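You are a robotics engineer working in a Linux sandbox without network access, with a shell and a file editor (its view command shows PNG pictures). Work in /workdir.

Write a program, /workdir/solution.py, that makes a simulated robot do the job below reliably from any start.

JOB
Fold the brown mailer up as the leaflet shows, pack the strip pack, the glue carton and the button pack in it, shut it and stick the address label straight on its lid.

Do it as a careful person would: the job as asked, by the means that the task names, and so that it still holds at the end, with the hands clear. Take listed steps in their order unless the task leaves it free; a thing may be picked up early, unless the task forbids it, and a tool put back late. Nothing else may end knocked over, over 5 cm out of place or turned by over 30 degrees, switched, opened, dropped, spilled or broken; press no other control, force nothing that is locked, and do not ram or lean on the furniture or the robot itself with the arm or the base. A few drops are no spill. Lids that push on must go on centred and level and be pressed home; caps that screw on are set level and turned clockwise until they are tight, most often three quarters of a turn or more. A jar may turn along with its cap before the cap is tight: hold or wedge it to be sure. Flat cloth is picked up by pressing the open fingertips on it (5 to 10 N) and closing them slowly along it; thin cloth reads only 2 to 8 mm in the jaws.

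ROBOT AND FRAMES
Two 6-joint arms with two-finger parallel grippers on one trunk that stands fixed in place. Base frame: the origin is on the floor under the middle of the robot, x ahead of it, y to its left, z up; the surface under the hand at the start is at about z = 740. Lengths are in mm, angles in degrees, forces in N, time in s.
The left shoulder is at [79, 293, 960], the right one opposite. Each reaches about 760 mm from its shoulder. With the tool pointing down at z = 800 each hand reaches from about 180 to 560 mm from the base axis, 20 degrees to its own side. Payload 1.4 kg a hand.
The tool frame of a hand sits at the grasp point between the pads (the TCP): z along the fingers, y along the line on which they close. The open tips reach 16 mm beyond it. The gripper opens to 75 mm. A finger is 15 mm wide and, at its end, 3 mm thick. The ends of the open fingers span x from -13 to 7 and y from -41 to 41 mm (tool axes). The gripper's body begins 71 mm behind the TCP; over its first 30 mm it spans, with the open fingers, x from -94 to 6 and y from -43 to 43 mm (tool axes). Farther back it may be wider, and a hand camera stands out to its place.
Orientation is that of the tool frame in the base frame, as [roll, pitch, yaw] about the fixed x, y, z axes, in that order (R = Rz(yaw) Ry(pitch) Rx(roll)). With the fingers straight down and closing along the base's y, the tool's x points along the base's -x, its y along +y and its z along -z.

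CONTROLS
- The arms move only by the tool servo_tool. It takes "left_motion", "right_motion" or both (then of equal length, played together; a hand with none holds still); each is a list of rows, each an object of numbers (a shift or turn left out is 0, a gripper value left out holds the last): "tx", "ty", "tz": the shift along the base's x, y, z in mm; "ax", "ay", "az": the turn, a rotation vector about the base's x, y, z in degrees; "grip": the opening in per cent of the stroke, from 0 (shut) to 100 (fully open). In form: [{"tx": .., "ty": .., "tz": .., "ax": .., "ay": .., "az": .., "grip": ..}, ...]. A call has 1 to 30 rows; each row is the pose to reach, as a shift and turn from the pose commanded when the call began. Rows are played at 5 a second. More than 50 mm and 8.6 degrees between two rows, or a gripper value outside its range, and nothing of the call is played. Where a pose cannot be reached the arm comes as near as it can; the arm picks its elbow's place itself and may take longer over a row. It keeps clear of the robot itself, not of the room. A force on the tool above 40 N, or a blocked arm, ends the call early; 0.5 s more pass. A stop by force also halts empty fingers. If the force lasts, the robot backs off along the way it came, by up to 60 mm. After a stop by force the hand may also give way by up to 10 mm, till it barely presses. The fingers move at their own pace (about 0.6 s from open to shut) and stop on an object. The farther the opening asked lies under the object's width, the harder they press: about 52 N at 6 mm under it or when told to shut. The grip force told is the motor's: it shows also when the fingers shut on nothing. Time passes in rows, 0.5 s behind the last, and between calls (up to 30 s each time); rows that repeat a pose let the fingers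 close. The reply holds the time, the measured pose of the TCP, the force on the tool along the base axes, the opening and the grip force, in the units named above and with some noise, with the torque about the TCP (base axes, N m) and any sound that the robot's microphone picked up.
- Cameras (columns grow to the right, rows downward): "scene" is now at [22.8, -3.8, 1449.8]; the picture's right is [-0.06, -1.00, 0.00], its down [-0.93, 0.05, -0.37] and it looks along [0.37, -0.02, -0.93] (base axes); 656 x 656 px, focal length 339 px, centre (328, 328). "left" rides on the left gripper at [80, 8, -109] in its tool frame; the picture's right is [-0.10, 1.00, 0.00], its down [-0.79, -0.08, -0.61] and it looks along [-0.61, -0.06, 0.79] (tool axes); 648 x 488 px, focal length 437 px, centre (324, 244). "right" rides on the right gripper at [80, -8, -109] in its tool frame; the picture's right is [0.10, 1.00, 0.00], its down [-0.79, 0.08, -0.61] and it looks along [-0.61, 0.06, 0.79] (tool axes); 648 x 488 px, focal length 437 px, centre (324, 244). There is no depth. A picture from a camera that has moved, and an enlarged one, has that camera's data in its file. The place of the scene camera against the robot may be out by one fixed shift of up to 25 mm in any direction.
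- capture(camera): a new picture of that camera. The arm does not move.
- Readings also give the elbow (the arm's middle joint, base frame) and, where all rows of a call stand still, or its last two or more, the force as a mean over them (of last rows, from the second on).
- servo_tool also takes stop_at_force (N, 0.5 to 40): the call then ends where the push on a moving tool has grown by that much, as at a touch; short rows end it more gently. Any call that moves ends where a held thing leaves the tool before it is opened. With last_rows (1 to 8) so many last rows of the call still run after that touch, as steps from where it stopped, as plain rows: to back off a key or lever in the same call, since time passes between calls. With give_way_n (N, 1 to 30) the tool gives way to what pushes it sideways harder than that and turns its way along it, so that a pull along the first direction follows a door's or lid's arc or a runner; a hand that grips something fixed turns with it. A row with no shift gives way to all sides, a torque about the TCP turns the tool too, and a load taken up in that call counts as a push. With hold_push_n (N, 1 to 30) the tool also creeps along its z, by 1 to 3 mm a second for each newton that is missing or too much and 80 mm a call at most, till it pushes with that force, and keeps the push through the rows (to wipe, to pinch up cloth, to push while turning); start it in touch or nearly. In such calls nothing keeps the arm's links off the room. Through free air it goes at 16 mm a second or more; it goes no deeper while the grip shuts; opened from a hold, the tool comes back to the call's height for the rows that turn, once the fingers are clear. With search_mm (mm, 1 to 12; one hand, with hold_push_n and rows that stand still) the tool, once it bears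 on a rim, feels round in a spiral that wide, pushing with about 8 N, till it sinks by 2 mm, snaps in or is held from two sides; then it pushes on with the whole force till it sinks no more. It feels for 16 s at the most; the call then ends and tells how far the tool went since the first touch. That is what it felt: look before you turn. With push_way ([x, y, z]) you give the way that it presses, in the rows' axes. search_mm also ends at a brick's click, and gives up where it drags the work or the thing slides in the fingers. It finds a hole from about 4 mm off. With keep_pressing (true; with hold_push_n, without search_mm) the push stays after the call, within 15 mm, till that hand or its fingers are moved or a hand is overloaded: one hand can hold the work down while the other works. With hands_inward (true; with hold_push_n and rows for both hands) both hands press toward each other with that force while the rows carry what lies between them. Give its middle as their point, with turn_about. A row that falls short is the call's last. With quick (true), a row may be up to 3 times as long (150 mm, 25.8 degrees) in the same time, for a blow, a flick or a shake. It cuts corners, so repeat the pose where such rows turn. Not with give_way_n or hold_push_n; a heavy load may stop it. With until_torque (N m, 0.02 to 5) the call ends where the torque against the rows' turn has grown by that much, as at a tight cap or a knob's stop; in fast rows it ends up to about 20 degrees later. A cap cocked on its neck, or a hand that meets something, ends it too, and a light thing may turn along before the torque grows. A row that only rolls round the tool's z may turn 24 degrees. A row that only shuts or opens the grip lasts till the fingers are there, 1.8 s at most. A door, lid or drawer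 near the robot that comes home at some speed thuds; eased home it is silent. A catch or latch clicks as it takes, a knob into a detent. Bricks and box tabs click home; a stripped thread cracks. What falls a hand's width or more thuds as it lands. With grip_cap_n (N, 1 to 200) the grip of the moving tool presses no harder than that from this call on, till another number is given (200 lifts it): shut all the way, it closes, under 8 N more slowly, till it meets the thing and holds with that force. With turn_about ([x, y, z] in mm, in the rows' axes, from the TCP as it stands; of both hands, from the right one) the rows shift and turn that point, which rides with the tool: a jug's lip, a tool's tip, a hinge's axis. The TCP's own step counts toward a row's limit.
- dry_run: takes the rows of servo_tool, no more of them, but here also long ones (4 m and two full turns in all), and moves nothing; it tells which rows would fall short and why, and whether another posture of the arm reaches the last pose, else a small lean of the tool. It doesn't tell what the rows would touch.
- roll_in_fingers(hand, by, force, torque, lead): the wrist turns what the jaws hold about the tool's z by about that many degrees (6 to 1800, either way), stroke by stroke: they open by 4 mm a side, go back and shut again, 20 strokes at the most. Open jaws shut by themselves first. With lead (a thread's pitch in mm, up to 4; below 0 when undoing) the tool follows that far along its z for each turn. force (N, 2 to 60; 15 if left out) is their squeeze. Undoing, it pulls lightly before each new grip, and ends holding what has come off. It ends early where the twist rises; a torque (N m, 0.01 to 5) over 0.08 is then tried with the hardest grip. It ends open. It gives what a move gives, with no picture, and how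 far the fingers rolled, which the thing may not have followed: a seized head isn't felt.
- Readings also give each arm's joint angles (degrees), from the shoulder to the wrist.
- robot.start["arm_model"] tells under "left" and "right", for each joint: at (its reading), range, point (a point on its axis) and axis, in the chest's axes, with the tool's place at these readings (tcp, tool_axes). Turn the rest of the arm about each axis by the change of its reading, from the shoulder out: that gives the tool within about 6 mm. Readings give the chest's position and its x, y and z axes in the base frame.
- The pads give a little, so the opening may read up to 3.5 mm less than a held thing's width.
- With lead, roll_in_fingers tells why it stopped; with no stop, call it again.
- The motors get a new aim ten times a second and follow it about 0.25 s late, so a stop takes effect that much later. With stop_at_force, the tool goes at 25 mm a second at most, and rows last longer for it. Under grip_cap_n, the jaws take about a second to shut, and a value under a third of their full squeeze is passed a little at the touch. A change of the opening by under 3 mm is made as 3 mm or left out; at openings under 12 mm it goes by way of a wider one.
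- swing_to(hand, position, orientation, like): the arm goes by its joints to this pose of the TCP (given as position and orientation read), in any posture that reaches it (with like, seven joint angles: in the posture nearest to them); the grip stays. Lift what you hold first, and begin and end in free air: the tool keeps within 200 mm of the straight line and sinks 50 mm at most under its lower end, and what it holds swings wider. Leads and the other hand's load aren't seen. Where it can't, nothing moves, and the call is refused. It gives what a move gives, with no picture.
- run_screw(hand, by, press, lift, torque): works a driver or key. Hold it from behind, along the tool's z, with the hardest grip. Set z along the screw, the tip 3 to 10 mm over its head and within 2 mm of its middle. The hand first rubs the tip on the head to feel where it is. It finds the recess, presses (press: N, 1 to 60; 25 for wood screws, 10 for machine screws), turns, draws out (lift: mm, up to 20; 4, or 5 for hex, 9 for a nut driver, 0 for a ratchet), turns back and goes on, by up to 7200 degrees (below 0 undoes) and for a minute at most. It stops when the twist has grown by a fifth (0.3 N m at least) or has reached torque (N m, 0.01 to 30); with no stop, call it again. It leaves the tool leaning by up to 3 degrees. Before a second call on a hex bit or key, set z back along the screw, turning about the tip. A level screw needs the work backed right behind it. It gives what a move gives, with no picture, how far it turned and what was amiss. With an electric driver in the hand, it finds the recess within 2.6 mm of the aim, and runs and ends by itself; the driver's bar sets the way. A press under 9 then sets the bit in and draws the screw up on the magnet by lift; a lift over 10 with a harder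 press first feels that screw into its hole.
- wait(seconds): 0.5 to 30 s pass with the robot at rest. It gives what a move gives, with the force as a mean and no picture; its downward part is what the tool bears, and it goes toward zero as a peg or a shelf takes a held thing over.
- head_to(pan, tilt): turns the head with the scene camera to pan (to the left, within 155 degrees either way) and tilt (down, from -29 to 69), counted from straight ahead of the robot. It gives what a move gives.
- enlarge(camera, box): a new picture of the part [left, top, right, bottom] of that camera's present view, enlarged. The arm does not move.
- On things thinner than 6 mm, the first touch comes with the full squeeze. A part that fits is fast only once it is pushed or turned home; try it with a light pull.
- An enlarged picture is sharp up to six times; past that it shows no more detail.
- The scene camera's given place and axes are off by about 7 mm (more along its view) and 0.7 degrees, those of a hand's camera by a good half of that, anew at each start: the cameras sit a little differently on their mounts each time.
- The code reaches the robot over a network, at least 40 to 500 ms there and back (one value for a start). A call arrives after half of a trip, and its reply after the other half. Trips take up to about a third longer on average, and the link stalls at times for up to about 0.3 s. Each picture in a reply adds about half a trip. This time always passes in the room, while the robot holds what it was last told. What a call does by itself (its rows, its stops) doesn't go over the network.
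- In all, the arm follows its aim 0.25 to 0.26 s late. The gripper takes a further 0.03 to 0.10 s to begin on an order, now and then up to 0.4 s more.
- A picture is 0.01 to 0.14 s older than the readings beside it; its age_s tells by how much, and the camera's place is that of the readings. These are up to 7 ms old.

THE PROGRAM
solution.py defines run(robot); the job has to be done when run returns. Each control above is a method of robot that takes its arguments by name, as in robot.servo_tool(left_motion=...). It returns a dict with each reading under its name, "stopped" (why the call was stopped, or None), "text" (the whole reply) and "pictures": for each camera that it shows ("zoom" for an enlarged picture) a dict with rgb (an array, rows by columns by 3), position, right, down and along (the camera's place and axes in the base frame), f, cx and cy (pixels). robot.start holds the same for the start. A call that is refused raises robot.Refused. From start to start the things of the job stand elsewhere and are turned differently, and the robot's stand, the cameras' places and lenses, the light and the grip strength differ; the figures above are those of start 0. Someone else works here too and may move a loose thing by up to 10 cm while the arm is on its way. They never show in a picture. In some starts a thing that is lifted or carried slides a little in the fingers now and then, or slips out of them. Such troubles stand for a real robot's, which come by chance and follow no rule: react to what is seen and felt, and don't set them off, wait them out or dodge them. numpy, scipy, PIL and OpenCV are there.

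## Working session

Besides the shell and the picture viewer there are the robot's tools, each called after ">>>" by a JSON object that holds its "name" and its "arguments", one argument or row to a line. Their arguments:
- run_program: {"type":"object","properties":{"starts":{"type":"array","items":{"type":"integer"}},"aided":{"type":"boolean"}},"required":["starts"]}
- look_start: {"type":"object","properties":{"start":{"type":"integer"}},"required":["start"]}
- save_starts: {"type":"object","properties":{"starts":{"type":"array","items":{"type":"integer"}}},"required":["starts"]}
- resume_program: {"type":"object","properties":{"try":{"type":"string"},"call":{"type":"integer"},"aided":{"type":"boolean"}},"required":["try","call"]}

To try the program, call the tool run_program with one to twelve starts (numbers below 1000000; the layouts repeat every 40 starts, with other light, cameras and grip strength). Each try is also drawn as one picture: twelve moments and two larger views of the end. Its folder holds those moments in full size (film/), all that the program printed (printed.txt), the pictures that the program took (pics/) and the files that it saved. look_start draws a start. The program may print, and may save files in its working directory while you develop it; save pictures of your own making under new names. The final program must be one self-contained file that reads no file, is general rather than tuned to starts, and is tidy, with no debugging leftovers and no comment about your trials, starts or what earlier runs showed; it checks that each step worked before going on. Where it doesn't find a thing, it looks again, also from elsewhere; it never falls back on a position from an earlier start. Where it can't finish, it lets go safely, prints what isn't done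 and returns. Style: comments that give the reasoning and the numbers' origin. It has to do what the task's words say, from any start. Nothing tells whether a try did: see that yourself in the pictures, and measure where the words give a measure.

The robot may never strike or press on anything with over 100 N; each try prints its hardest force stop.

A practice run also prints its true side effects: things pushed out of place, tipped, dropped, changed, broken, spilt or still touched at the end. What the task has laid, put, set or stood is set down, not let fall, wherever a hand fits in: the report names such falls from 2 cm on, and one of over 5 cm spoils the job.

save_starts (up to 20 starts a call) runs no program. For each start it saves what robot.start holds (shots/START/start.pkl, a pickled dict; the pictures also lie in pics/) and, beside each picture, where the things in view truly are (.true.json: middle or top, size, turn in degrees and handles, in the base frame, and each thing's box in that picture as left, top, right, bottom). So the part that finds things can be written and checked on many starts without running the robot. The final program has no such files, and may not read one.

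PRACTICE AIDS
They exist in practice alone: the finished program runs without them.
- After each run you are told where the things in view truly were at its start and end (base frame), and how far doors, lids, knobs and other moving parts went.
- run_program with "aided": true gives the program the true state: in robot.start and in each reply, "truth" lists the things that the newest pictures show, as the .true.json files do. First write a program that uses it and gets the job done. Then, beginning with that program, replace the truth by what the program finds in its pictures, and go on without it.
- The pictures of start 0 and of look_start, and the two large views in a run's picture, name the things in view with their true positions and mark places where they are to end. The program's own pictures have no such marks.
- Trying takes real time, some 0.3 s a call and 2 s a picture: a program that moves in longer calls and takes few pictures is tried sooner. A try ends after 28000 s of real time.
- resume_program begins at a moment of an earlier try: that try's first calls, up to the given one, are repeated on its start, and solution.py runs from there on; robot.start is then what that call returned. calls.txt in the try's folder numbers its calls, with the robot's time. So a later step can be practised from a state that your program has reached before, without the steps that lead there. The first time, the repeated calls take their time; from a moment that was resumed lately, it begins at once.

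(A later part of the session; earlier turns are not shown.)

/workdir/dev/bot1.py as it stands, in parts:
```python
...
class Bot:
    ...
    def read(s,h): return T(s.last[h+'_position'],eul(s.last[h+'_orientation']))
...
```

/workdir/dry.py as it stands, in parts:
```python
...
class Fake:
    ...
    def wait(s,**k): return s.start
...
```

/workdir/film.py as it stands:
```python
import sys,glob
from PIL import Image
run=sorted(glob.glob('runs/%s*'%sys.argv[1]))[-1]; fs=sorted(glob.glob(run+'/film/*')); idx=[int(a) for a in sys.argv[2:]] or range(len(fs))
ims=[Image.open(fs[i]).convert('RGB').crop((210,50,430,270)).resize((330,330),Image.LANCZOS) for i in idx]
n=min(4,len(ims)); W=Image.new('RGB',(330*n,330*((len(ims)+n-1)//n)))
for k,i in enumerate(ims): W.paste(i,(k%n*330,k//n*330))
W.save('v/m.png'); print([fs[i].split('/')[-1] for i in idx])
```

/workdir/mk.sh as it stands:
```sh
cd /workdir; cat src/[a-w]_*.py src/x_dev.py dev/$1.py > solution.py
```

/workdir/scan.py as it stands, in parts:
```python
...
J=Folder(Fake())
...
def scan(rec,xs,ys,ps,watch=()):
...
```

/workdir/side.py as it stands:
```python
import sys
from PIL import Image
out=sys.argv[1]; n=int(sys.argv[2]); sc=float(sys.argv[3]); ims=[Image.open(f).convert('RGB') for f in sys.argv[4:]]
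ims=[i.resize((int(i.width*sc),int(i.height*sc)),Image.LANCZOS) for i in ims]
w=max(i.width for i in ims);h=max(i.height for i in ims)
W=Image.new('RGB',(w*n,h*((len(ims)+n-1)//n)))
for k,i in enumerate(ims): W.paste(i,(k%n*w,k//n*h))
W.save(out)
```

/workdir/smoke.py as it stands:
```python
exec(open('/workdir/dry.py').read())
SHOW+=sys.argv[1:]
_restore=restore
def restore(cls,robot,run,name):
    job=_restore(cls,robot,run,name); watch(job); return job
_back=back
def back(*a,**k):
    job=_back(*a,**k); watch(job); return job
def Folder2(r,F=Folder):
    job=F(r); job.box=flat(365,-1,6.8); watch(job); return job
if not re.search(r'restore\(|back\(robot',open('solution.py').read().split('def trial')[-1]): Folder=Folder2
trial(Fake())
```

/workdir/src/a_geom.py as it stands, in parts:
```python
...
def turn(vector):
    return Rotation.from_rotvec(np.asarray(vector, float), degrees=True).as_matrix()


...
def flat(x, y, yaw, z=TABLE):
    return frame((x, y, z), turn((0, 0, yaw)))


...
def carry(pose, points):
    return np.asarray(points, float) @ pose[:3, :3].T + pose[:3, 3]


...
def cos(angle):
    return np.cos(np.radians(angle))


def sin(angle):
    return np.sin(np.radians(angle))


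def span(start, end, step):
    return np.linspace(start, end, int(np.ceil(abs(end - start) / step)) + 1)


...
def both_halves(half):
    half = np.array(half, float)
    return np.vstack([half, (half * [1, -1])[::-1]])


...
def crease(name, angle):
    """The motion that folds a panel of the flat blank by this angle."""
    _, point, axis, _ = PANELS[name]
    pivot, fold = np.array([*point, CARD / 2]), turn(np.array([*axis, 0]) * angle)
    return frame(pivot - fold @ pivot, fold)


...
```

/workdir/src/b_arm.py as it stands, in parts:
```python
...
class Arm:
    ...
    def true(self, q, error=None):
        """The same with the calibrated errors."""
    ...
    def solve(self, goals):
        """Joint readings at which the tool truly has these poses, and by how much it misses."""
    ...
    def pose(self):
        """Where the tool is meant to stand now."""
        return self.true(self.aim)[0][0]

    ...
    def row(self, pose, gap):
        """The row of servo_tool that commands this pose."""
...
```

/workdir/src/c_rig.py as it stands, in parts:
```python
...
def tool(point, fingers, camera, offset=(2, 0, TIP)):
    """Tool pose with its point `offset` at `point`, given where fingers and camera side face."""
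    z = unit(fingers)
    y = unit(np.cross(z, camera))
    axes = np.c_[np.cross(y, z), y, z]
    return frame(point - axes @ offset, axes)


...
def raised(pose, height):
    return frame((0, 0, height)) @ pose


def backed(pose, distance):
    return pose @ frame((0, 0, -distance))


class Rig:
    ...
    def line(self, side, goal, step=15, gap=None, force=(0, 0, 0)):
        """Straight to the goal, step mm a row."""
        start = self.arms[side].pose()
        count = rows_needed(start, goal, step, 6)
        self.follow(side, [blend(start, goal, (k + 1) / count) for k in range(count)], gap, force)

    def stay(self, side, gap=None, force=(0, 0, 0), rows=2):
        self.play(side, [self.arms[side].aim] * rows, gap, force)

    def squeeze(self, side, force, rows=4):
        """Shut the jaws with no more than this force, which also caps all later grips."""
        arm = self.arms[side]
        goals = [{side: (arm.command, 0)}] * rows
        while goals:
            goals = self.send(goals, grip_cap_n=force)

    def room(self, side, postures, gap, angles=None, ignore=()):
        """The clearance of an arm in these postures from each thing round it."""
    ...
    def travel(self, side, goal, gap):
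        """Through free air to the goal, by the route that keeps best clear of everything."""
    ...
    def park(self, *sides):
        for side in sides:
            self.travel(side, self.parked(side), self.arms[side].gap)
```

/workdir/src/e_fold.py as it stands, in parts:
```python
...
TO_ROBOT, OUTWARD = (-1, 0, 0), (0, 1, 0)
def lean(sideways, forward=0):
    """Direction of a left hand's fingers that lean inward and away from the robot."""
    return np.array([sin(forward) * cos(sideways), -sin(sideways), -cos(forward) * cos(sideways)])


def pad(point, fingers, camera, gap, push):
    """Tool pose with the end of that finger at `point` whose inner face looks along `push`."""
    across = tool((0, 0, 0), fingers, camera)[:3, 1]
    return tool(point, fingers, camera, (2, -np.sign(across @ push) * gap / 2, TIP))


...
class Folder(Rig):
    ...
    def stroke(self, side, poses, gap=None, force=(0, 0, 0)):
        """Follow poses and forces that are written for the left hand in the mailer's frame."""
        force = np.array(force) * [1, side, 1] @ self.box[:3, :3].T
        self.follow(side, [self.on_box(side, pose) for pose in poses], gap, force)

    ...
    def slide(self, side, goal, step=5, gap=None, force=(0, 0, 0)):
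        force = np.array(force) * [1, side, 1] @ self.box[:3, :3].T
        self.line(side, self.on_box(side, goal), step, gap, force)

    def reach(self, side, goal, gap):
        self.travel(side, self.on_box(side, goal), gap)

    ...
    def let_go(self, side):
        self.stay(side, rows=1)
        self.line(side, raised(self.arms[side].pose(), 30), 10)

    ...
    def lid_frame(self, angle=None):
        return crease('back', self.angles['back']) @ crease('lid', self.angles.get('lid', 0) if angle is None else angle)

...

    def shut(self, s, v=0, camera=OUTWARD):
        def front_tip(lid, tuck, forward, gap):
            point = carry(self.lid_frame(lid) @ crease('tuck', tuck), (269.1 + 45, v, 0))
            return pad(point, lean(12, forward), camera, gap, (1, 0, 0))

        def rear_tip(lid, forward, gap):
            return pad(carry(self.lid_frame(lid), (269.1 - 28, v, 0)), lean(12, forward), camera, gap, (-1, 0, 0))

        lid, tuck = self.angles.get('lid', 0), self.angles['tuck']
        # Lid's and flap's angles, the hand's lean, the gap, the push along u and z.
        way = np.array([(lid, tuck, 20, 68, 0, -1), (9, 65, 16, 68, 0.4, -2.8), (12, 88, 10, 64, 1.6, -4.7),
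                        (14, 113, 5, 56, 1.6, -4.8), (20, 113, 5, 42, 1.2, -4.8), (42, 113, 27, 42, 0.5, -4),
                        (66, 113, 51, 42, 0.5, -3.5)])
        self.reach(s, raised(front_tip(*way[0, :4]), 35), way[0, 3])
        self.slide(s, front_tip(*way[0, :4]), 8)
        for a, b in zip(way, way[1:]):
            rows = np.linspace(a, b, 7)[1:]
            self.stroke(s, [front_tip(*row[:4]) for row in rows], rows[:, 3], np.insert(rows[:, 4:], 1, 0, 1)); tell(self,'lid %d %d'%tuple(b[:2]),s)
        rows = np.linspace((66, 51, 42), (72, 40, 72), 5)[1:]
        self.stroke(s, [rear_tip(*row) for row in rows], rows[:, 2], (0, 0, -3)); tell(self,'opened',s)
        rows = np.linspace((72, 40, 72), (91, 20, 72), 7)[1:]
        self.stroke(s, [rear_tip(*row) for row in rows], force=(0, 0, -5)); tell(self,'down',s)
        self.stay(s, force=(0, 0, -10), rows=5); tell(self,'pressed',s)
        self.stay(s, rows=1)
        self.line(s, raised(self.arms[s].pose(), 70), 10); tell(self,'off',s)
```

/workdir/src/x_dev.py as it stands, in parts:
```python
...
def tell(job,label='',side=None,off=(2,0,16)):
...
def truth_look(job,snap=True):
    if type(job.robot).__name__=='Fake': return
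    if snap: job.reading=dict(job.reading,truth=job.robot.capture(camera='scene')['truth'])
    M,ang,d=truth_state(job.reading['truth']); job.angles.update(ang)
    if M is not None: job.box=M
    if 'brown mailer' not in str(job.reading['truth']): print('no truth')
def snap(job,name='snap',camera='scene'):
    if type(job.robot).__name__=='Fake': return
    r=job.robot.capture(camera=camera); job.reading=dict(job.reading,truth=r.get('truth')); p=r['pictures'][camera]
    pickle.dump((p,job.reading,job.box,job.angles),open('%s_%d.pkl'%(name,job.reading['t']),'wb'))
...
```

>>> {"name": "resume_program", "arguments": {
  "try": "058_start36",
  "call": 363,
  "aided": true
}}

```text
start 36: the program ran to its end; ended at 800 s after 17 calls; force stops 0; side effects: none; picture: runs/059_start36/film.png
truly, at the start (base frame, mm): brown mailer middle [365.0, -1.0, 741.0], turned -83.0 degrees; strip pack middle [617.0, 342.0, 757.0], turned -90.0 degrees; brown mailer inside top [369.0, 0.0, 743.0], turned -83.0 degrees; glue carton middle [542.0, 343.0, 757.0], turned -90.0 degrees; button pack middle [467.0, 343.0, 757.0], turned -90.0 degrees; address label middle [374.0, -343.0, 815.0], turned -82.0 degrees; brown mailer right front ear middle [280.0, -147.0, 741.0], turned to -0.0 degrees (shut 90.0, open 0.0); brown mailer right outer wall middle [382.0, -145.0, 741.0], turned to 0.0 degrees (shut 90.0, open 0.0); brown mailer front wall middle [263.0, -13.0, 741.0], turned to 0.0 degrees (shut 90.0, open 0.0); brown mailer right wall top middle [387.0, -184.0, 741.0], turned to 0.0 degrees (shut 90.0, open 0.0); brown mailer right inner wall middle [391.0, -223.0, 741.0], turned to 0.0 degrees (shut 90.0, open 0.0); brown mailer right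 back ear middle [482.0, -123.0, 741.0], turned to 0.0 degrees (shut 90.0, open 0.0); brown mailer back wall middle [467.0, 11.0, 741.0], turned to -0.0 degrees (shut 90.0, open 0.0); brown mailer left front ear middle [248.0, 121.0, 741.0], turned to -0.0 degrees (shut 90.0, open 0.0); label feeder middle [406.0, -338.0, 777.0], turned -82.0 degrees; brown mailer left outer wall middle [348.0, 143.0, 741.0], turned to 0.0 degrees (shut 90.0, open 0.0)
truly, at the end (base frame, mm): brown mailer middle [369.0, 85.0, 741.0], turned -97.0 degrees; strip pack middle [617.0, 342.0, 757.0], turned -90.0 degrees; address label middle [374.0, -343.0, 815.0], turned -82.0 degrees; brown mailer tuck flap middle [308.0, 93.0, 817.0], turned to 101.0 degrees (shut 90.0, open 0.0); brown mailer lid middle [372.0, 85.0, 833.0], turned to 73.2 degrees (shut 90.0, open 0.0); brown mailer front wall middle [302.0, 94.0, 778.0], turned to 88.3 degrees (shut 90.0, open 0.0); brown mailer left lid wing middle [376.0, 178.0, 807.0], turned to 99.8 degrees (shut 90.0, open 0.0); brown mailer right lid wing middle [352.0, -5.0, 807.0], turned to 99.9 degrees (shut 90.0, open 0.0); brown mailer right wall top middle [356.0, -19.0, 815.0], turned to 80.8 degrees (shut 90.0, open 0.0); brown mailer back wall middle [435.0, 77.0, 778.0], turned to 90.7 degrees (shut 90.0, open 0.0); brown mailer right front ear middle [319.0, -14.0, 778.0], turned to 89.6 degrees (shut 90.0, open 0.0); brown mailer right inner wall middle [356.0, -15.0, 780.0], turned to 98.6 degrees (shut 90.0, open 0.0); brown mailer right outer wall middle [355.0, -22.0, 778.0], turned to 89.7 degrees (shut 90.0, open 0.0); brown mailer right back ear middle [391.0, -23.0, 776.0], turned to 89.6 degrees (shut 90.0, open 0.0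); label feeder middle [406.0, -338.0, 777.0], turned -82.0 degrees; order picking board middle [542.0, 343.0, 744.0], turned -90.0 degrees
truly, parts that move: brown mailer right front ear turns from 90 (shut) to 0 (open) degrees: -0 at the start, -0 to 89.6 on the way, 89.6 at the end; brown mailer right outer wall turns from 90 (shut) to 0 (open) degrees: 0 at the start, 0 to 89.7 on the way, 89.7 at the end; brown mailer front wall turns from 90 (shut) to 0 (open) degrees: 0 at the start, 0 to 89.5 on the way, 88.3 at the end; brown mailer right wall top turns from 90 (shut) to 0 (open) degrees: 0 at the start, 0 to 80.8 on the way, 80.8 at the end; brown mailer right inner wall turns from 90 (shut) to 0 (open) degrees: 0 at the start, 0 to 99.6 on the way, 98.6 at the end; brown mailer right back ear turns from 90 (shut) to 0 (open) degrees: 0 at the start, 0 to 89.6 on the way, 89.6 at the end; brown mailer back wall turns from 90 (shut) to 0 (open) degrees: -0 at the start, -0 to 91.1 on the way, 90.7 at the end; brown mailer left front ear turns from 90 (shut) to 0 (open) degrees: -0 at the start, -0 to -0 on the way, -0 at the end
769 lid 9 65 [-0.8 -1.6 -2.9] box[397.3  80.7  -8.3   0. ] tuck=64 lid=10 Lwin=100 Rwin=100 Ltop=80 back=91 Rtop=81 Linn=100 front=90 Rinn=99 Rbe=90
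771 lid 12 88 [ 2.7 -0.2 -3.6] tuck=90 lid=16
773 lid 14 113 [-0.7 -0.2 -2.5] tuck=114 lid=20 Rout=90
776 lid 20 113 [ 0.4 -1.2 -4.6] box[402.   80.   -8.6   0. ] lid=25 Rfe=90
778 lid 42 113 [-7.6  2.9 -8.7] box[398.   83.4  -7.4   0. ] tuck=110 lid=50
780 lid 66 113 [-4.6  7.  -6.4] box[402.9  83.8  -7.8   0. ] tuck=101 lid=74
782 opened [12.  -1.1 15.2] box[395.6  78.9  -7.1   4. ]
784 down [33.1 -2.3 28.3] box[396.   78.9  -6.9   0. ]
786 pressed [31.2 -1.6 26.7]
789 off [ 2.7  0.9 -0.1] box[369.   85.4  -7.4   0. ]
789 shut 
800 waited
```

```bash
cd /workdir && ls runs/059*/film; python3 film.py 059 6 7 8 9; grep -n " 77[0-9]\.\| 78[0-9]\." runs/059*/calls.txt
```

```text
00_691s.png
01_691s.png
02_728s.png
03_728s.png
04_728s.png
05_755s.png
06_755s.png
07_789s.png
08_789s.png
09_789s.png
10_800s.png
11_800s.png
['06_755s.png', '07_789s.png', '08_789s.png', '09_789s.png']
369:369 770.9 s servo_tool
370:370 773.4 s servo_tool
371:371 775.6 s servo_tool
372:372 777.6 s servo_tool
373:373 780.1 s servo_tool
374:374 781.8 s servo_tool
375:375 783.8 s servo_tool
376:376 785.5 s servo_tool
377:377 786.7 s servo_tool
378:378 788.9 s servo_tool
379:379 789.2 s capture
```

View /workdir/v/m.png

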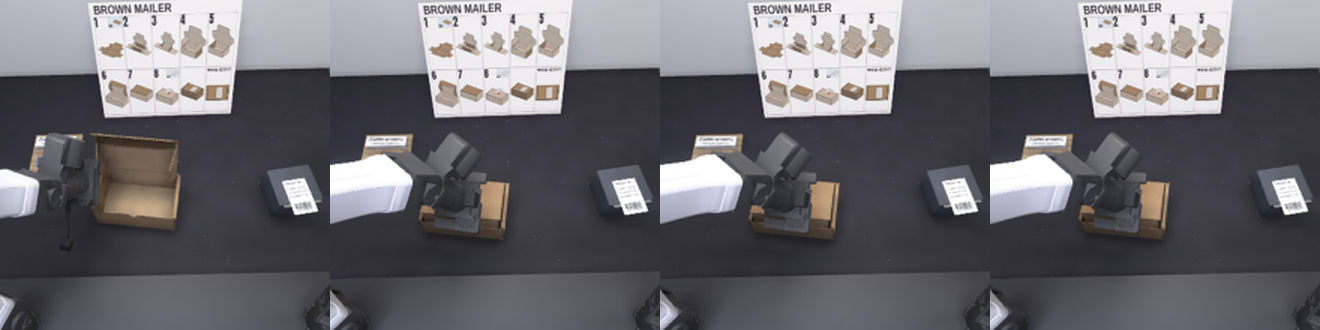

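```bash
cd /workdir && cat > dev/f1.py <<'E'
def trial(robot):
    job=back(robot,'059',777.6); s=1; self=job; v=10; camera=OUTWARD
    def front_tip(lid, tuck, forward, gap):
        point = carry(self.lid_frame(lid) @ crease('tuck', tuck), (269.1 + 45, v, 0))
        return pad(point, lean(12, forward), camera, gap, (1, 0, 0))
    truth_look(job); job.angles['back']=90.7
    rows=np.linspace((42,113,27,42),(58,113,43,42),6)[1:]
    job.stroke(s,[front_tip(*r) for r in rows],rows[:,3],(0.5,0,-2.5)); tell(job,'58',s); snap(job,'a'); snap(job,'b','left')
    job.stay(s,gap=54,rows=2); tell(job,'open',s)
    job.line(s,backed(job.arms[s].pose(),50),10); tell(job,'out',s); truth_look(job,False)
    def on(lid,up=0): return raised(tool(carry(job.lid_frame(lid),(235,v,0)),lean(10,12),TO_ROBOT),up)
    L=job.angles['lid']
    job.reach(s,on(L,25),0); job.slide(s,on(L),8)
    job.stroke(s,[on(a) for a in span(L,90,3)],force=(0,0,-3)); tell(job,'down',s)
    for f in (6,10): job.stay(s,force=(0,0,-f),rows=4); tell(job,'f%d'%f,s); print(job.angles['lid'],job.angles['tuck'])
    job.let_go(s); print(job.angles['lid']); job.park(s); snap(job); tell(job)
    job.reading=robot.wait(seconds=20); tell(job,'waited'); print(job.angles['lid'],job.angles['tuck'])
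E
sh mk.sh f1; python3 smoke.py | grep -v floor
```

```text
924 L 5   {'lid': '-5@3', 'tuck': '-5@4'}
925 L 2   {'lid': '-6@0', 'tuck': '-5@0'}
926 L 6   {'lid': '-3@0', 'tuck': '-3@0'}
929 L 4   {'lid': '-1@3'}
930 L 15   {'lid': '-12@9', 'tuck': '-14@13'}
931 L 4   {'lid': '-12@0', 'tuck': '-14@0'}
50.3 110.0
931 L 4   {'lid': '-12@0', 'tuck': '-14@0'}
50.3 110.0
932 L 1   {'lid': '-12@0', 'tuck': '-14@0'}
932 L 3   {'lid': '-11@1', 'tuck': '-12@0'}
50.3
932 L 20   {'lid': '-10@0', 'tuck': '-9@0'}
50.3 110.0
```

>>> {"name": "resume_program", "arguments": {
  "try": "059_start36",
  "call": 372,
  "aided": true
}}

```text
start 36: the program ran to its end; ended at 829 s after 17 calls; force stops 0; side effects: none; picture: runs/060_start36/film.png
truly, at the start (base frame, mm): brown mailer middle [365.0, -1.0, 741.0], turned -83.0 degrees; strip pack middle [617.0, 342.0, 757.0], turned -90.0 degrees; brown mailer inside top [369.0, 0.0, 743.0], turned -83.0 degrees; glue carton middle [542.0, 343.0, 757.0], turned -90.0 degrees; button pack middle [467.0, 343.0, 757.0], turned -90.0 degrees; address label middle [374.0, -343.0, 815.0], turned -82.0 degrees; brown mailer right front ear middle [280.0, -147.0, 741.0], turned to -0.0 degrees (shut 90.0, open 0.0); brown mailer right outer wall middle [382.0, -145.0, 741.0], turned to 0.0 degrees (shut 90.0, open 0.0); brown mailer front wall middle [263.0, -13.0, 741.0], turned to 0.0 degrees (shut 90.0, open 0.0); brown mailer right wall top middle [387.0, -184.0, 741.0], turned to 0.0 degrees (shut 90.0, open 0.0); brown mailer right inner wall middle [391.0, -223.0, 741.0], turned to 0.0 degrees (shut 90.0, open 0.0); brown mailer right back ear middle [482.0, -123.0, 741.0], turned to 0.0 degrees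 (shut 90.0, open 0.0); brown mailer back wall middle [467.0, 11.0, 741.0], turned to -0.0 degrees (shut 90.0, open 0.0); brown mailer left front ear middle [248.0, 121.0, 741.0], turned to -0.0 degrees (shut 90.0, open 0.0); label feeder middle [406.0, -338.0, 777.0], turned -82.0 degrees; brown mailer left outer wall middle [348.0, 143.0, 741.0], turned to 0.0 degrees (shut 90.0, open 0.0)
truly, at the end (base frame, mm): brown mailer middle [500.0, 94.0, 741.0], turned -83.0 degrees; strip pack middle [617.0, 342.0, 757.0], turned -90.0 degrees; brown mailer inside top [504.0, 94.0, 743.0], turned -83.0 degrees; glue carton middle [542.0, 343.0, 757.0], turned -90.0 degrees; button pack middle [467.0, 343.0, 757.0], turned -90.0 degrees; address label middle [374.0, -343.0, 815.0], turned -82.0 degrees; label feeder middle [406.0, -338.0, 777.0], turned -82.0 degrees; brown mailer left wall top middle [489.0, 198.0, 815.0], turned to 79.7 degrees (shut 90.0, open 0.0); order picking board middle [542.0, 343.0, 744.0], turned -90.0 degrees; brown mailer left outer wall middle [488.0, 202.0, 778.0], turned to 89.7 degrees (shut 90.0, open 0.0); brown mailer left inner wall middle [489.0, 195.0, 780.0], turned to 99.6 degrees (shut 90.0, open 0.0); brown mailer tuck flap middle [447.0, 88.0, 900.0], turned to 64.9 degrees (shut 90.0, open 0.0); brown mailer front wall middle [434.0, 86.0, 778.0], turned to 89.4 degrees (shut 90.0, open 0.0); brown mailer lid middle [522.0, 96.0, 862.0], turned to 41.5 degrees (shut 90.0, open 0.0); brown mailer right wall top middle [512.0, -11.0, 815.0], turned to 80.8 degrees (shut 90.0, open 0.0)
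truly, parts that move: brown mailer right front ear turns from 90 (shut) to 0 (open) degrees: -0 at the start, -0 to -0 on the way, -0 at the end; brown mailer right outer wall turns from 90 (shut) to 0 (open) degrees: 0 at the start, 0 to 89.7 on the way, 89.7 at the end; brown mailer front wall turns from 90 (shut) to 0 (open) degrees: 0 at the start, 0 to 89.5 on the way, 89.4 at the end; brown mailer right wall top turns from 90 (shut) to 0 (open) degrees: 0 at the start, 0 to 80.8 on the way, 80.8 at the end; brown mailer right inner wall turns from 90 (shut) to 0 (open) degrees: 0 at the start, 0 to 98.6 on the way, 98.6 at the end; brown mailer right back ear turns from 90 (shut) to 0 (open) degrees: 0 at the start, 0 to 0 on the way, 0 at the end; brown mailer back wall turns from 90 (shut) to 0 (open) degrees: -0 at the start, -0 to 91.1 on the way, 91 at the end; brown mailer left front ear turns from 90 (shut) to 0 (open) degrees: -0 at the start, -0 to 89.6 on the way, 89.6 at the end
780 58 [ -8.8   4.7 -11.5] box[398.2  86.2  -7.1   0. ] tuck=106 lid=67 front=90 Lwin=100 Ltop=80 Lfe=90 Linn=100 Lout=90 Rtop=81 back=91 Rout=90
782 open [-5.2  5.1 -8.5] box[402.   86.2  -7.5   0. ] lid=62 Rinn=99
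784 out [ 1.4 -1.5  1.7] box[411.   83.2  -7.5   0. ] tuck=65 lid=36
  !! 788.1 stopped in row 11 (left hand): the held thing left the tool; the comma
798 down [-7.7  3.7 -6.7] box[483.1  95.    5.2   0. ] tuck=76 lid=65
800 f6 [-10.3   4.7 -13.5] box[486.   95.8   4.8   0. ] tuck=72 lid=68
67.7 72.1
801 f10 [-14.    8.7 -21.6] box[489.2  97.1   3.6   0. ] tuck=69 lid=70
69.7 68.8
69.7
808   box[500.1  94.    6.5   0. ] tuck=65 lid=42
829 waited 
41.5 64.9
```

```bash
cd /workdir && python3 - <<'E'
s=open('src/e_fold.py').read()
i=s.index("    def shut(")
s=s[:i]+'''    def shut(self, s, v=25):
        def front_tip(lid, tuck, forward, gap):
            point = carry(self.lid_frame(lid) @ crease('tuck', tuck), (269.1 + 43, v, 0))
            return pad(point, lean(12, forward), OUTWARD, gap, (1, 0, 0))

        def rear_tip(lid, forward, gap):
            return pad(carry(self.lid_frame(lid), (269.1 - 26, v, 0)), lean(12, forward), OUTWARD, gap, (-1, 0, 0))

        lid, tuck = self.angles.get('lid', 0), self.angles['tuck']
        # Lid's and flap's angles, the hand's lean, the gap, the push along u and z.
        way = np.array([(lid, tuck, 20, 68, 0, -1), (9, 65, 16, 68, 0.4, -2.8), (13, 88, 10, 64, 1.6, -4.5),
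                        (17, 114, 5, 54, 1.6, -4.5), (22, 114, 5, 39, 1.2, -4), (42, 114, 25, 39, 0.8, -2.5),
                        (65, 114, 46, 39, 0.8, -2)])
        self.reach(s, raised(front_tip(*way[0, :4]), 35), way[0, 3])
        self.slide(s, front_tip(*way[0, :4]), 8)
        for a, b in zip(way, way[1:]):
            rows = np.linspace(a, b, 7)[1:]
            self.stroke(s, [front_tip(*row[:4]) for row in rows], rows[:, 3], np.insert(rows[:, 4:], 1, 0, 1)); tell(self,'lid %d %d'%tuple(b[:2]),s)
        rows = np.linspace((66, 46, 39), (70, 12, 66), 8)[1:]
        self.stroke(s, [rear_tip(*row) for row in rows], rows[:, 2], (0.5, 0, -3)); tell(self,'opened',s)
        self.stroke(s, [rear_tip(a, 12, 66) for a in span(73, 90, 3)], force=(0, 0, -4)); tell(self,'down',s)
        for f in (6,10): self.stay(s, force=(0, 0, -f), rows=4); tell(self,'pressed',s)
        self.stay(s, rows=1)
        self.line(s, raised(self.arms[s].pose(), 50), 10); tell(self,'off',s)
'''
open('src/e_fold.py','w').write(s)
E
cat > dev/f1.py <<'E'
def trial(robot):
    job=back(robot,'058',755.2)
    truth_look(job)
    job.shut(1); job.park(1); snap(job); tell(job,'shut'); print(job.angles['lid'],job.angles['tuck'])
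    job.reading=robot.wait(seconds=20); tell(job,'waited'); print(job.angles['lid'],job.angles['tuck'])
E
sh mk.sh f1; python3 smoke.py | grep -i "plate\|miss\|J[1-6]\|arm"
```

```text
(no output)
```

>>> {"name": "resume_program", "arguments": {
  "try": "058_start36",
  "call": 363,
  "aided": true
}}

```text
start 36: the program ran to its end; ended at 814 s after 19 calls; force stops 0; side effects: none; picture: runs/061_start36/film.png
truly, at the start (base frame, mm): brown mailer middle [365.0, -1.0, 741.0], turned -83.0 degrees; strip pack middle [617.0, 342.0, 757.0], turned -90.0 degrees; brown mailer inside top [369.0, 0.0, 743.0], turned -83.0 degrees; glue carton middle [542.0, 343.0, 757.0], turned -90.0 degrees; button pack middle [467.0, 343.0, 757.0], turned -90.0 degrees; address label middle [374.0, -343.0, 815.0], turned -82.0 degrees; brown mailer right front ear middle [280.0, -147.0, 741.0], turned to -0.0 degrees (shut 90.0, open 0.0); brown mailer right outer wall middle [382.0, -145.0, 741.0], turned to 0.0 degrees (shut 90.0, open 0.0); brown mailer front wall middle [263.0, -13.0, 741.0], turned to 0.0 degrees (shut 90.0, open 0.0); brown mailer right wall top middle [387.0, -184.0, 741.0], turned to 0.0 degrees (shut 90.0, open 0.0); brown mailer right inner wall middle [391.0, -223.0, 741.0], turned to 0.0 degrees (shut 90.0, open 0.0); brown mailer right back ear middle [482.0, -123.0, 741.0], turned to 0.0 degrees (shut 90.0, open 0.0); brown mailer back wall middle [467.0, 11.0, 741.0], turned to -0.0 degrees (shut 90.0, open 0.0); brown mailer left front ear middle [248.0, 121.0, 741.0], turned to -0.0 degrees (shut 90.0, open 0.0); label feeder middle [406.0, -338.0, 777.0], turned -82.0 degrees; brown mailer left outer wall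 middle [348.0, 143.0, 741.0], turned to 0.0 degrees (shut 90.0, open 0.0)
truly, at the end (base frame, mm): brown mailer middle [397.0, 84.0, 741.0], turned -100.0 degrees; strip pack middle [617.0, 342.0, 757.0], turned -90.0 degrees; glue carton middle [542.0, 343.0, 757.0], turned -90.0 degrees; button pack middle [467.0, 343.0, 757.0], turned -90.0 degrees; address label middle [374.0, -343.0, 815.0], turned -82.0 degrees; label feeder middle [406.0, -338.0, 777.0], turned -82.0 degrees; brown mailer left wall top middle [415.0, 187.0, 815.0], turned to 79.8 degrees (shut 90.0, open 0.0); brown mailer left front ear middle [379.0, 194.0, 777.0], turned to 89.6 degrees (shut 90.0, open 0.0); brown mailer left outer wall middle [416.0, 190.0, 778.0], turned to 89.7 degrees (shut 90.0, open 0.0); brown mailer left inner wall middle [415.0, 183.0, 780.0], turned to 99.6 degrees (shut 90.0, open 0.0); brown mailer left lid wing middle [414.0, 174.0, 785.0], turned to 99.8 degrees (shut 90.0, open 0.0); order picking board middle [542.0, 343.0, 744.0], turned -90.0 degrees; brown mailer front wall middle [331.0, 95.0, 778.0], turned to 89.3 degrees (shut 90.0, open 0.0); brown mailer lid middle [397.0, 83.0, 812.0], turned to 91.5 degrees (shut 90.0, open 0.0); brown mailer back wall middle [462.0, 72.0, 778.0], turned to 90.6 degrees (shut 90.0, open 0.0); brown mailer right wall top middle [378.0, -20.0, 815.0], turned to 80.7 degrees (shut 90.0, open 0.0)
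truly, parts that move: brown mailer right front ear turns from 90 (shut) to 0 (open) degrees: -0 at the start, -0 to -0 on the way, -0 at the end; brown mailer right outer wall turns from 90 (shut) to 0 (open) degrees: 0 at the start, 0 to 0 on the way, 0 at the end; brown mailer front wall turns from 90 (shut) to 0 (open) degrees: 0 at the start, 0 to 89.5 on the way, 89.3 at the end; brown mailer right wall top turns from 90 (shut) to 0 (open) degrees: 0 at the start, 0 to 80.7 on the way, 80.7 at the end; brown mailer right inner wall turns from 90 (shut) to 0 (open) degrees: 0 at the start, 0 to 0 on the way, 0 at the end; brown mailer right back ear turns from 90 (shut) to 0 (open) degrees: 0 at the start, 0 to 0 on the way, 0 at the end; brown mailer back wall turns from 90 (shut) to 0 (open) degrees: -0 at the start, -0 to 91.1 on the way, 90.6 at the end; brown mailer left front ear turns from 90 (shut) to 0 (open) degrees: -0 at the start, -0 to 89.6 on the way, 89.6 at the end
769 lid 9 65 [-1.  -1.3 -3.8] box[397.   80.7  -8.1   0. ] tuck=65 lid=10 Lwin=100 Rwin=100 Ltop=80 back=91 Rtop=81 Linn=100 Lout=90
771 lid 13 88 [ 2.4  0.5 -3.4] tuck=89 lid=16 front=90
773 lid 17 114 [-3.6  1.  -3.3] tuck=113 lid=24
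775 lid 22 114 [ 4.9 -0.5 -3.5] box[406.3  78.9 -10.4   0. ] lid=28 Lfe=90
777 lid 42 114 [-0.3  2.8 -1.6] box[399.7  80.4 -10.8   1. ] lid=46
779 lid 65 114 [-6.1  5.9 -9.3] tuck=101 lid=75
781 opened [-0.9 -1.2 -6.3] box[397.6  80.8 -10.4   0. ]
783 down [-5.1  1.3 -3. ] box[396.8  83.6 -10.1   0. ] tuck=89 lid=91
785 pressed [-4.8  1.7 -3.3]
786 pressed [-5.5  1.8 -3.8]
789 off [ 0.8  0.5 -0.4]
793 shut 
91.5 88.1
814 waited 
91.5 88.1
```

```bash
cd /workdir; tail -1 runs/061*/calls.txt; python3 - <<'E'
import json,glob
for f in glob.glob('shots/36/pics/*.true.json'):
    d=json.load(open(f)); print(f,[k for k in d if k!='things'],{k:d[k] for k in d if k!='things'})
    for t in d['things']:
        if 'label' in t['name'] or 'goal' in t['name']: print(t)
E
cat > dev/f1.py <<'E'
def trial(robot):
    job=back(robot,'061'); s=-1
    job.obstacles['feeder']=(flat(406,-338,8),both_halves([(-60,60),(60,60)]),76)
    robot.enlarge(camera='scene',box=[260,75,400,170])
    job.travel(s,tool((375,-343,885),lean(0,20),TO_ROBOT),75); snap(job,'a','right')
    job.travel(s,tool((400,-300,850),(0.45,-0.6,-0.66),(0,0,-1)),75); snap(job,'b','right')
E
sh mk.sh f1; python3 smoke.py
```

```text
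382 814.2 s wait
shots/36/pics/000_scene.true.json ['time_s'] {'time_s': 0.0}
{'name': 'address label', 'centre': [374.0, -343.0, 815.0], 'size': [62.0, 100.0, 0.0], 'yaw': -82.0, 'tilt': 0, 'foot_top_z': [814.0, 816.0], 'box': [456, 277, 496, 317]}
{'name': 'label feeder', 'centre': [406.0, -338.0, 777.0], 'size': [120.0, 118.0, 75.0], 'yaw': -82.0, 'tilt': 0, 'foot_top_z': [740.0, 815.0], 'box': [431, 262, 498, 320]}
shots/36/pics/000_right.true.json ['time_s'] {'time_s': 0.0}
{'name': 'address label', 'centre': [374.0, -343.0, 815.0], 'size': [62.0, 100.0, 0.0], 'yaw': -82.0, 'tilt': 0, 'foot_top_z': [814.0, 816.0]}
{'name': 'label feeder', 'centre': [406.0, -338.0, 777.0], 'size': [120.0, 118.0, 75.0], 'yaw': -82.0, 'tilt': 0, 'foot_top_z': [740.0, 815.0], 'box': [0, 42, 108, 225]}
shots/36/pics/000_left.true.json ['time_s'] {'time_s': 0.0}
{'name': 'address label', 'centre': [374.0, -343.0, 815.0], 'size': [62.0, 100.0, 0.0], 'yaw': -82.0, 'tilt': 0, 'foot_top_z': [814.0, 816.0]}
{'name': 'label feeder', 'centre': [406.0, -338.0, 777.0], 'size': [120.0, 118.0, 75.0], 'yaw': -82.0, 'tilt': 0, 'foot_top_z': [740.0, 815.0]}Traceback (most recent call last):
  File "/workdir/smoke.py", line 12, in <module>
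    trial(Fake())
    ~~~~~^^^^^^^^
  File "<string>", line 919, in trial
AttributeError: 'Fake' object has no attribute 'enlarge'
```

>>> {"name": "resume_program", "arguments": {
  "try": "061_start36",
  "call": 382,
  "aided": true
}}

```text
start 36: the program ran to its end; ended at 822 s after 5 calls; force stops 0; side effects: none; picture: runs/062_start36/film.png
truly, at the start (base frame, mm): brown mailer middle [365.0, -1.0, 741.0], turned -83.0 degrees; strip pack middle [617.0, 342.0, 757.0], turned -90.0 degrees; brown mailer inside top [369.0, 0.0, 743.0], turned -83.0 degrees; glue carton middle [542.0, 343.0, 757.0], turned -90.0 degrees; button pack middle [467.0, 343.0, 757.0], turned -90.0 degrees; address label middle [374.0, -343.0, 815.0], turned -82.0 degrees; brown mailer right front ear middle [280.0, -147.0, 741.0], turned to -0.0 degrees (shut 90.0, open 0.0); brown mailer right outer wall middle [382.0, -145.0, 741.0], turned to 0.0 degrees (shut 90.0, open 0.0); brown mailer front wall middle [263.0, -13.0, 741.0], turned to 0.0 degrees (shut 90.0, open 0.0); brown mailer right wall top middle [387.0, -184.0, 741.0], turned to 0.0 degrees (shut 90.0, open 0.0); brown mailer right inner wall middle [391.0, -223.0, 741.0], turned to 0.0 degrees (shut 90.0, open 0.0); brown mailer right back ear middle [482.0, -123.0, 741.0], turned to 0.0 degrees (shut 90.0, open 0.0); brown mailer back wall middle [467.0, 11.0, 741.0], turned to -0.0 degrees (shut 90.0, open 0.0); brown mailer left front ear middle [248.0, 121.0, 741.0], turned to -0.0 degrees (shut 90.0, open 0.0); label feeder middle [406.0, -338.0, 777.0], turned -82.0 degrees; brown mailer left outer wall middle [348.0, 143.0, 741.0], turned to 0.0 degrees (shut 90.0, open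 0.0)
truly, at the end (base frame, mm): brown mailer middle [397.0, 84.0, 741.0], turned -100.0 degrees; strip pack middle [617.0, 342.0, 757.0], turned -90.0 degrees; glue carton middle [542.0, 343.0, 757.0], turned -90.0 degrees; button pack middle [467.0, 343.0, 757.0], turned -90.0 degrees; address label middle [374.0, -343.0, 815.0], turned -82.0 degrees; label feeder middle [406.0, -338.0, 777.0], turned -82.0 degrees; brown mailer left wall top middle [415.0, 187.0, 815.0], turned to 79.8 degrees (shut 90.0, open 0.0); brown mailer left front ear middle [379.0, 194.0, 777.0], turned to 89.6 degrees (shut 90.0, open 0.0); brown mailer left outer wall middle [416.0, 190.0, 778.0], turned to 89.7 degrees (shut 90.0, open 0.0); brown mailer right wall top middle [378.0, -20.0, 815.0], turned to 80.7 degrees (shut 90.0, open 0.0); brown mailer left inner wall middle [415.0, 183.0, 780.0], turned to 99.6 degrees (shut 90.0, open 0.0); brown mailer right outer wall middle [377.0, -23.0, 778.0], turned to 89.7 degrees (shut 90.0, open 0.0); brown mailer left lid wing middle [414.0, 174.0, 785.0], turned to 99.8 degrees (shut 90.0, open 0.0); order picking board middle [542.0, 343.0, 744.0], turned -90.0 degrees; brown mailer front wall middle [331.0, 95.0, 778.0], turned to 89.3 degrees (shut 90.0, open 0.0); brown mailer lid middle [397.0, 83.0, 812.0], turned to 91.5 degrees (shut 90.0, open 0.0)
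truly, parts that move: brown mailer right front ear turns from 90 (shut) to 0 (open) degrees: -0 at the start, -0 to -0 on the way, -0 at the end; brown mailer right outer wall turns from 90 (shut) to 0 (open) degrees: 0 at the start, 0 to 89.7 on the way, 89.7 at the end; brown mailer front wall turns from 90 (shut) to 0 (open) degrees: 0 at the start, 0 to 89.5 on the way, 89.3 at the end; brown mailer right wall top turns from 90 (shut) to 0 (open) degrees: 0 at the start, 0 to 80.7 on the way, 80.7 at the end; brown mailer right inner wall turns from 90 (shut) to 0 (open) degrees: 0 at the start, 0 to 0 on the way, 0 at the end; brown mailer right back ear turns from 90 (shut) to 0 (open) degrees: 0 at the start, 0 to 0 on the way, 0 at the end; brown mailer back wall turns from 90 (shut) to 0 (open) degrees: -0 at the start, -0 to 91.1 on the way, 91 at the end; brown mailer left front ear turns from 90 (shut) to 0 (open) degrees: -0 at the start, -0 to 89.6 on the way, 89.6 at the end
```

```bash
cd /workdir && ls runs/062*/pics | tail; P=$(ls runs/062*/pics/*.png | tail -3); python3 side.py v/m.png 3 0.8 $P
```

```text
459_zoom.json
459_zoom.png
461_right.json
461_right.png
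463_right.json
463_right.png
```

View /workdir/v/m.png

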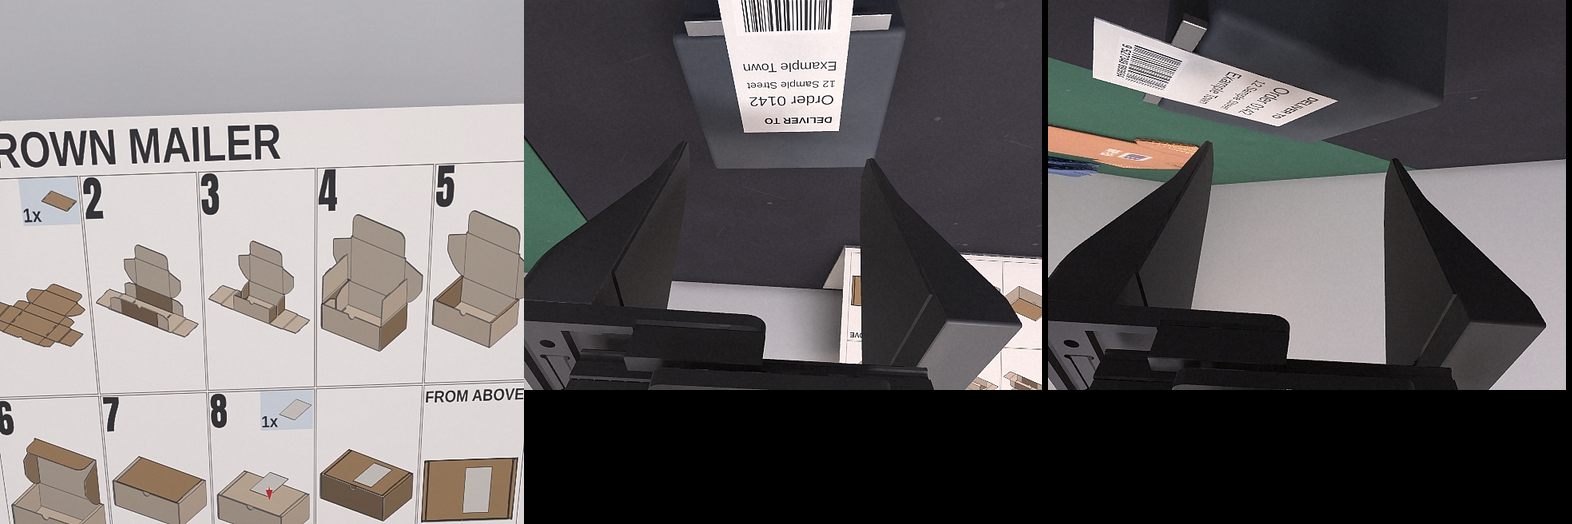

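```bash
cd /workdir && cat >> dry.py <<'E'
Fake.enlarge=Fake.capture=Fake.head_to=lambda s,**k: s.start
E
cat >> src/x_dev.py <<'E'
def thing(job,name):
    for t in job.reading.get('truth') or []:
        if t['name']==name: return t
def told(job,name):
    t=thing(job,name); print('   ',name,t and (t['centre'],t['size'],t['yaw'],t.get('tilt'),t.get('foot_top_z')))
def zoom(job,point,half=45):
    if type(job.robot).__name__=='Fake': return
    p=job.__dict__.get('scene') or job.robot.capture(camera='scene')['pictures']['scene']; job.scene={k:v for k,v in p.items() if k!='rgb'}
    c=np.array([p['right'],p['down'],p['along']])@(np.array(point)-p['position']); u,v=c[:2]/c[2]*p['f']+[p['cx'],p['cy']]
    job.reading=dict(job.reading,truth=job.robot.enlarge(camera='scene',box=[int(u-half),int(v-half),int(u+half),int(v+half)]).get('truth'))
E
cat > dev/f1.py <<'E'
def trial(robot):
    job=back(robot,'062'); s=-1; lam=48
    lab=flat(374,-343,8,815)
    def grip(label,lam=lam): return label@tool((-37,0,0),lean(0,lam),(0,-1,0))
    job.travel(s,backed(grip(lab),45),34); job.line(s,grip(lab),8); tell(job,'at',s); snap(job,'a','right')
    job.squeeze(s,200); tell(job,'gap %.1f'%job.reading['right_finger_gap'],s); snap(job,'b','right'); told(job,'address label')
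    job.line(s,raised(grip(lab),30),4); tell(job,'up',s); snap(job,'c','right'); told(job,'address label')
    job.line(s,raised(grip(lab),100),8); tell(job,'up',s); snap(job,'d','right'); told(job,'address label'); told(job,'label feeder')
    zoom(job,(370,-343,880))
E
sh mk.sh f1; python3 smoke.py; tail -1 runs/062*/calls.txt
```

```text
387 822.2 s captureTraceback (most recent call last):
  File "/workdir/smoke.py", line 12, in <module>
    trial(Fake())
    ~~~~~^^^^^^^^
  File "<string>", line 930, in trial
  File "<string>", line 433, in travel
sol.Failed: the right arm cannot reach its work
```

```bash
cd /workdir && cat > t2.py <<'E'
exec(open('/workdir/scan.py').read()); import lay
A=J.arms[-1]
labs=[flat(374,-343,8,815)]+[flat(x-33*cos(p+90),y-33*sin(p+90),p+90,815) for x,y,p in ((463,-451,-96),(441,-507,-107),(402,-356,-85),(493,-286,-66),(457,-403,-83),(492,-264,-77),(396,-359,-81),(455,-463,-75),(480,-359,-56),(456,-291,-97),(506,-314,-85))]
for az in (-90,-60,-45,-30,0,30,45,60,90):
  for cam in (1,-1):
    out=[]
    for lab in labs:
        L=np.arange(30,91,2); P=[lab@tool((-37,0,0),turn((0,0,az))@lean(0,l),turn((0,0,az))@(0,cam,0)) for l in L]
        q,m=A.solve(P+[backed(p,30) for p in P]); ok=(m<1)&(J.room(-1,q,30)['plate']>15); ok=ok[:len(L)]&ok[len(L):]; out.append(L[ok].max() if ok.any() else 0)
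    print(az,cam,np.array(out))
E
python3 t2.py
```

```text
-90 1 [0 0 0 0 0 0 0 0 0 0 0 0]
-90 -1 [78 76 72 78 84 84 68 82 86 82 50 64]
-60 1 [ 0  0  0  0  0  0  0  0 58 60  0  0]
-60 -1 [82 84 86 82 78 78 86 50 68 64 78 86]
-45 1 [ 0 60  0  0 60 52  0 40 58 60  0  0]
-45 -1 [50 76 78 50 66 66 80 48 62 60 84 80]
-30 1 [40 56 58 40 60 54 58 40 56 64  0 62]
-30 -1 [50 64 68 48 62 58 66 44 58 60 78 70]
0 1 [50 58 54 48 70 60 62 48 64 86 48 62]
0 -1 [40 56 56 40 62 54 56 40  0  0 58 60]
30 1 [52 74 58 50 84 84 82 48 74 68 62 82]
30 -1 [ 0  0  0  0  0  0  0  0  0  0 48  0]
45 1 [84 84 84 84 78 78 84 50 56 48 74 84]
45 -1 [0 0 0 0 0 0 0 0 0 0 0 0]
60 1 [74 72 76 74 60 62 78 70 36 32 84 80]
60 -1 [0 0 0 0 0 0 0 0 0 0 0 0]
90 1 [50 36 40 50  0 34 44 46  0  0 70 42]
90 -1 [0 0 0 0 0 0 0 0 0 0 0 0]
```

```bash
cd /workdir && sed -i 's/lam=48/lam=45/; s/lean(0,lam),(0,-1,0))/lean(0,lam),(0,1,0))/; s/backed(grip(lab),45),34/backed(grip(lab),35),34/' dev/f1.py && sh mk.sh f1; python3 smoke.py
```

```text
    address label None
    address label None
    address label None
    label feeder None
```

>>> {"name": "resume_program", "arguments": {
  "try": "062_start36",
  "call": 387,
  "aided": true
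}}

```text
start 36: the program ran to its end; ended at 840 s after 11 calls; force stops 0; side effects: ml label is still touched; picture: runs/063_start36/film.png
truly, at the start (base frame, mm): brown mailer middle [365.0, -1.0, 741.0], turned -83.0 degrees; strip pack middle [617.0, 342.0, 757.0], turned -90.0 degrees; brown mailer inside top [369.0, 0.0, 743.0], turned -83.0 degrees; glue carton middle [542.0, 343.0, 757.0], turned -90.0 degrees; button pack middle [467.0, 343.0, 757.0], turned -90.0 degrees; address label middle [374.0, -343.0, 815.0], turned -82.0 degrees; brown mailer right front ear middle [280.0, -147.0, 741.0], turned to -0.0 degrees (shut 90.0, open 0.0); brown mailer right outer wall middle [382.0, -145.0, 741.0], turned to 0.0 degrees (shut 90.0, open 0.0); brown mailer front wall middle [263.0, -13.0, 741.0], turned to 0.0 degrees (shut 90.0, open 0.0); brown mailer right wall top middle [387.0, -184.0, 741.0], turned to 0.0 degrees (shut 90.0, open 0.0); brown mailer right inner wall middle [391.0, -223.0, 741.0], turned to 0.0 degrees (shut 90.0, open 0.0); brown mailer right back ear middle [482.0, -123.0, 741.0], turned to 0.0 degrees (shut 90.0, open 0.0); brown mailer back wall middle [467.0, 11.0, 741.0], turned to -0.0 degrees (shut 90.0, open 0.0); brown mailer left front ear middle [248.0, 121.0, 741.0], turned to -0.0 degrees (shut 90.0, open 0.0); label feeder middle [406.0, -338.0, 777.0], turned -82.0 degrees; brown mailer left outer wall middle [348.0, 143.0, 741.0], turned to 0.0 degrees (shut 90.0, open 0.0)
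truly, at the end (base frame, mm): brown mailer middle [397.0, 84.0, 741.0], turned -100.0 degrees; strip pack middle [617.0, 342.0, 757.0], turned -90.0 degrees; glue carton middle [542.0, 343.0, 757.0], turned -90.0 degrees; button pack middle [467.0, 343.0, 757.0], turned -90.0 degrees; address label middle [362.0, -349.0, 885.0], turned -84.0 degrees; label feeder middle [406.0, -338.0, 777.0], turned -82.0 degrees; brown mailer left wall top middle [415.0, 187.0, 815.0], turned to 79.8 degrees (shut 90.0, open 0.0); brown mailer left front ear middle [379.0, 194.0, 777.0], turned to 89.6 degrees (shut 90.0, open 0.0); brown mailer left outer wall middle [416.0, 190.0, 778.0], turned to 89.7 degrees (shut 90.0, open 0.0); brown mailer left inner wall middle [415.0, 183.0, 780.0], turned to 99.6 degrees (shut 90.0, open 0.0); brown mailer left lid wing middle [414.0, 174.0, 785.0], turned to 99.8 degrees (shut 90.0, open 0.0); order picking board middle [542.0, 343.0, 744.0], turned -90.0 degrees; brown mailer front wall middle [331.0, 95.0, 778.0], turned to 89.3 degrees (shut 90.0, open 0.0); brown mailer lid middle [397.0, 83.0, 812.0], turned to 91.5 degrees (shut 90.0, open 0.0); brown mailer right wall top middle [378.0, -20.0, 815.0], turned to 80.7 degrees (shut 90.0, open 0.0); brown mailer right outer wall middle [377.0, -23.0, 778.0], turned to 89.7 degrees (shut 90.0, open 0.0)
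truly, parts that move: brown mailer right front ear turns from 90 (shut) to 0 (open) degrees: -0 at the start, -0 to -0 on the way, -0 at the end; brown mailer right outer wall turns from 90 (shut) to 0 (open) degrees: 0 at the start, 0 to 89.7 on the way, 89.7 at the end; brown mailer front wall turns from 90 (shut) to 0 (open) degrees: 0 at the start, 0 to 89.3 on the way, 89.3 at the end; brown mailer right wall top turns from 90 (shut) to 0 (open) degrees: 0 at the start, 0 to 80.7 on the way, 80.7 at the end; brown mailer right inner wall turns from 90 (shut) to 0 (open) degrees: 0 at the start, 0 to 0 on the way, 0 at the end; brown mailer right back ear turns from 90 (shut) to 0 (open) degrees: 0 at the start, 0 to 0 on the way, 0 at the end; brown mailer back wall turns from 90 (shut) to 0 (open) degrees: -0 at the start, -0 to 90.6 on the way, 90.6 at the end; brown mailer left front ear turns from 90 (shut) to 0 (open) degrees: -0 at the start, -0 to 89.6 on the way, 89.6 at the end
830 at [-9.7  4.8 -9. ] box[396.6  83.5 -10.3   0. ] Ltop=80 Lfe=90 Lout=90 Linn=100 Lwin=100 Rout=90 Rtop=81 front=89 lid=92
833 gap 0.3 [ 3.5  4.4 10.5]
    address label ([382.0, -341.0, 826.0], [62.0, 100.0, 0.0], -82.0, 0, [815.0, 837.0])
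835 up [ 1.  -0.   0.1]
    address label ([376.0, -348.0, 834.0], [62.0, 100.0, 0.0], -84.0, 20, [815.0, 853.0])
838 up [0.5 0.5 0.4]
    address label ([362.0, -349.0, 885.0], [62.0, 100.0, 0.0], -84.0, 53, [846.0, 923.0])
    label feeder ([406.0, -338.0, 777.0], [120.0, 118.0, 75.0], -82.0, 0, [740.0, 815.0])
```

```bash
cd /workdir && P=$(ls runs/063*/pics/*.png | tail -6); echo $P; python3 side.py v/m.png 3 0.7 $P
```

```text
runs/063_start36/pics/467_right.png runs/063_start36/pics/469_right.png runs/063_start36/pics/472_right.png runs/063_start36/pics/474_right.png runs/063_start36/pics/475_scene.png runs/063_start36/pics/476_zoom.png
```

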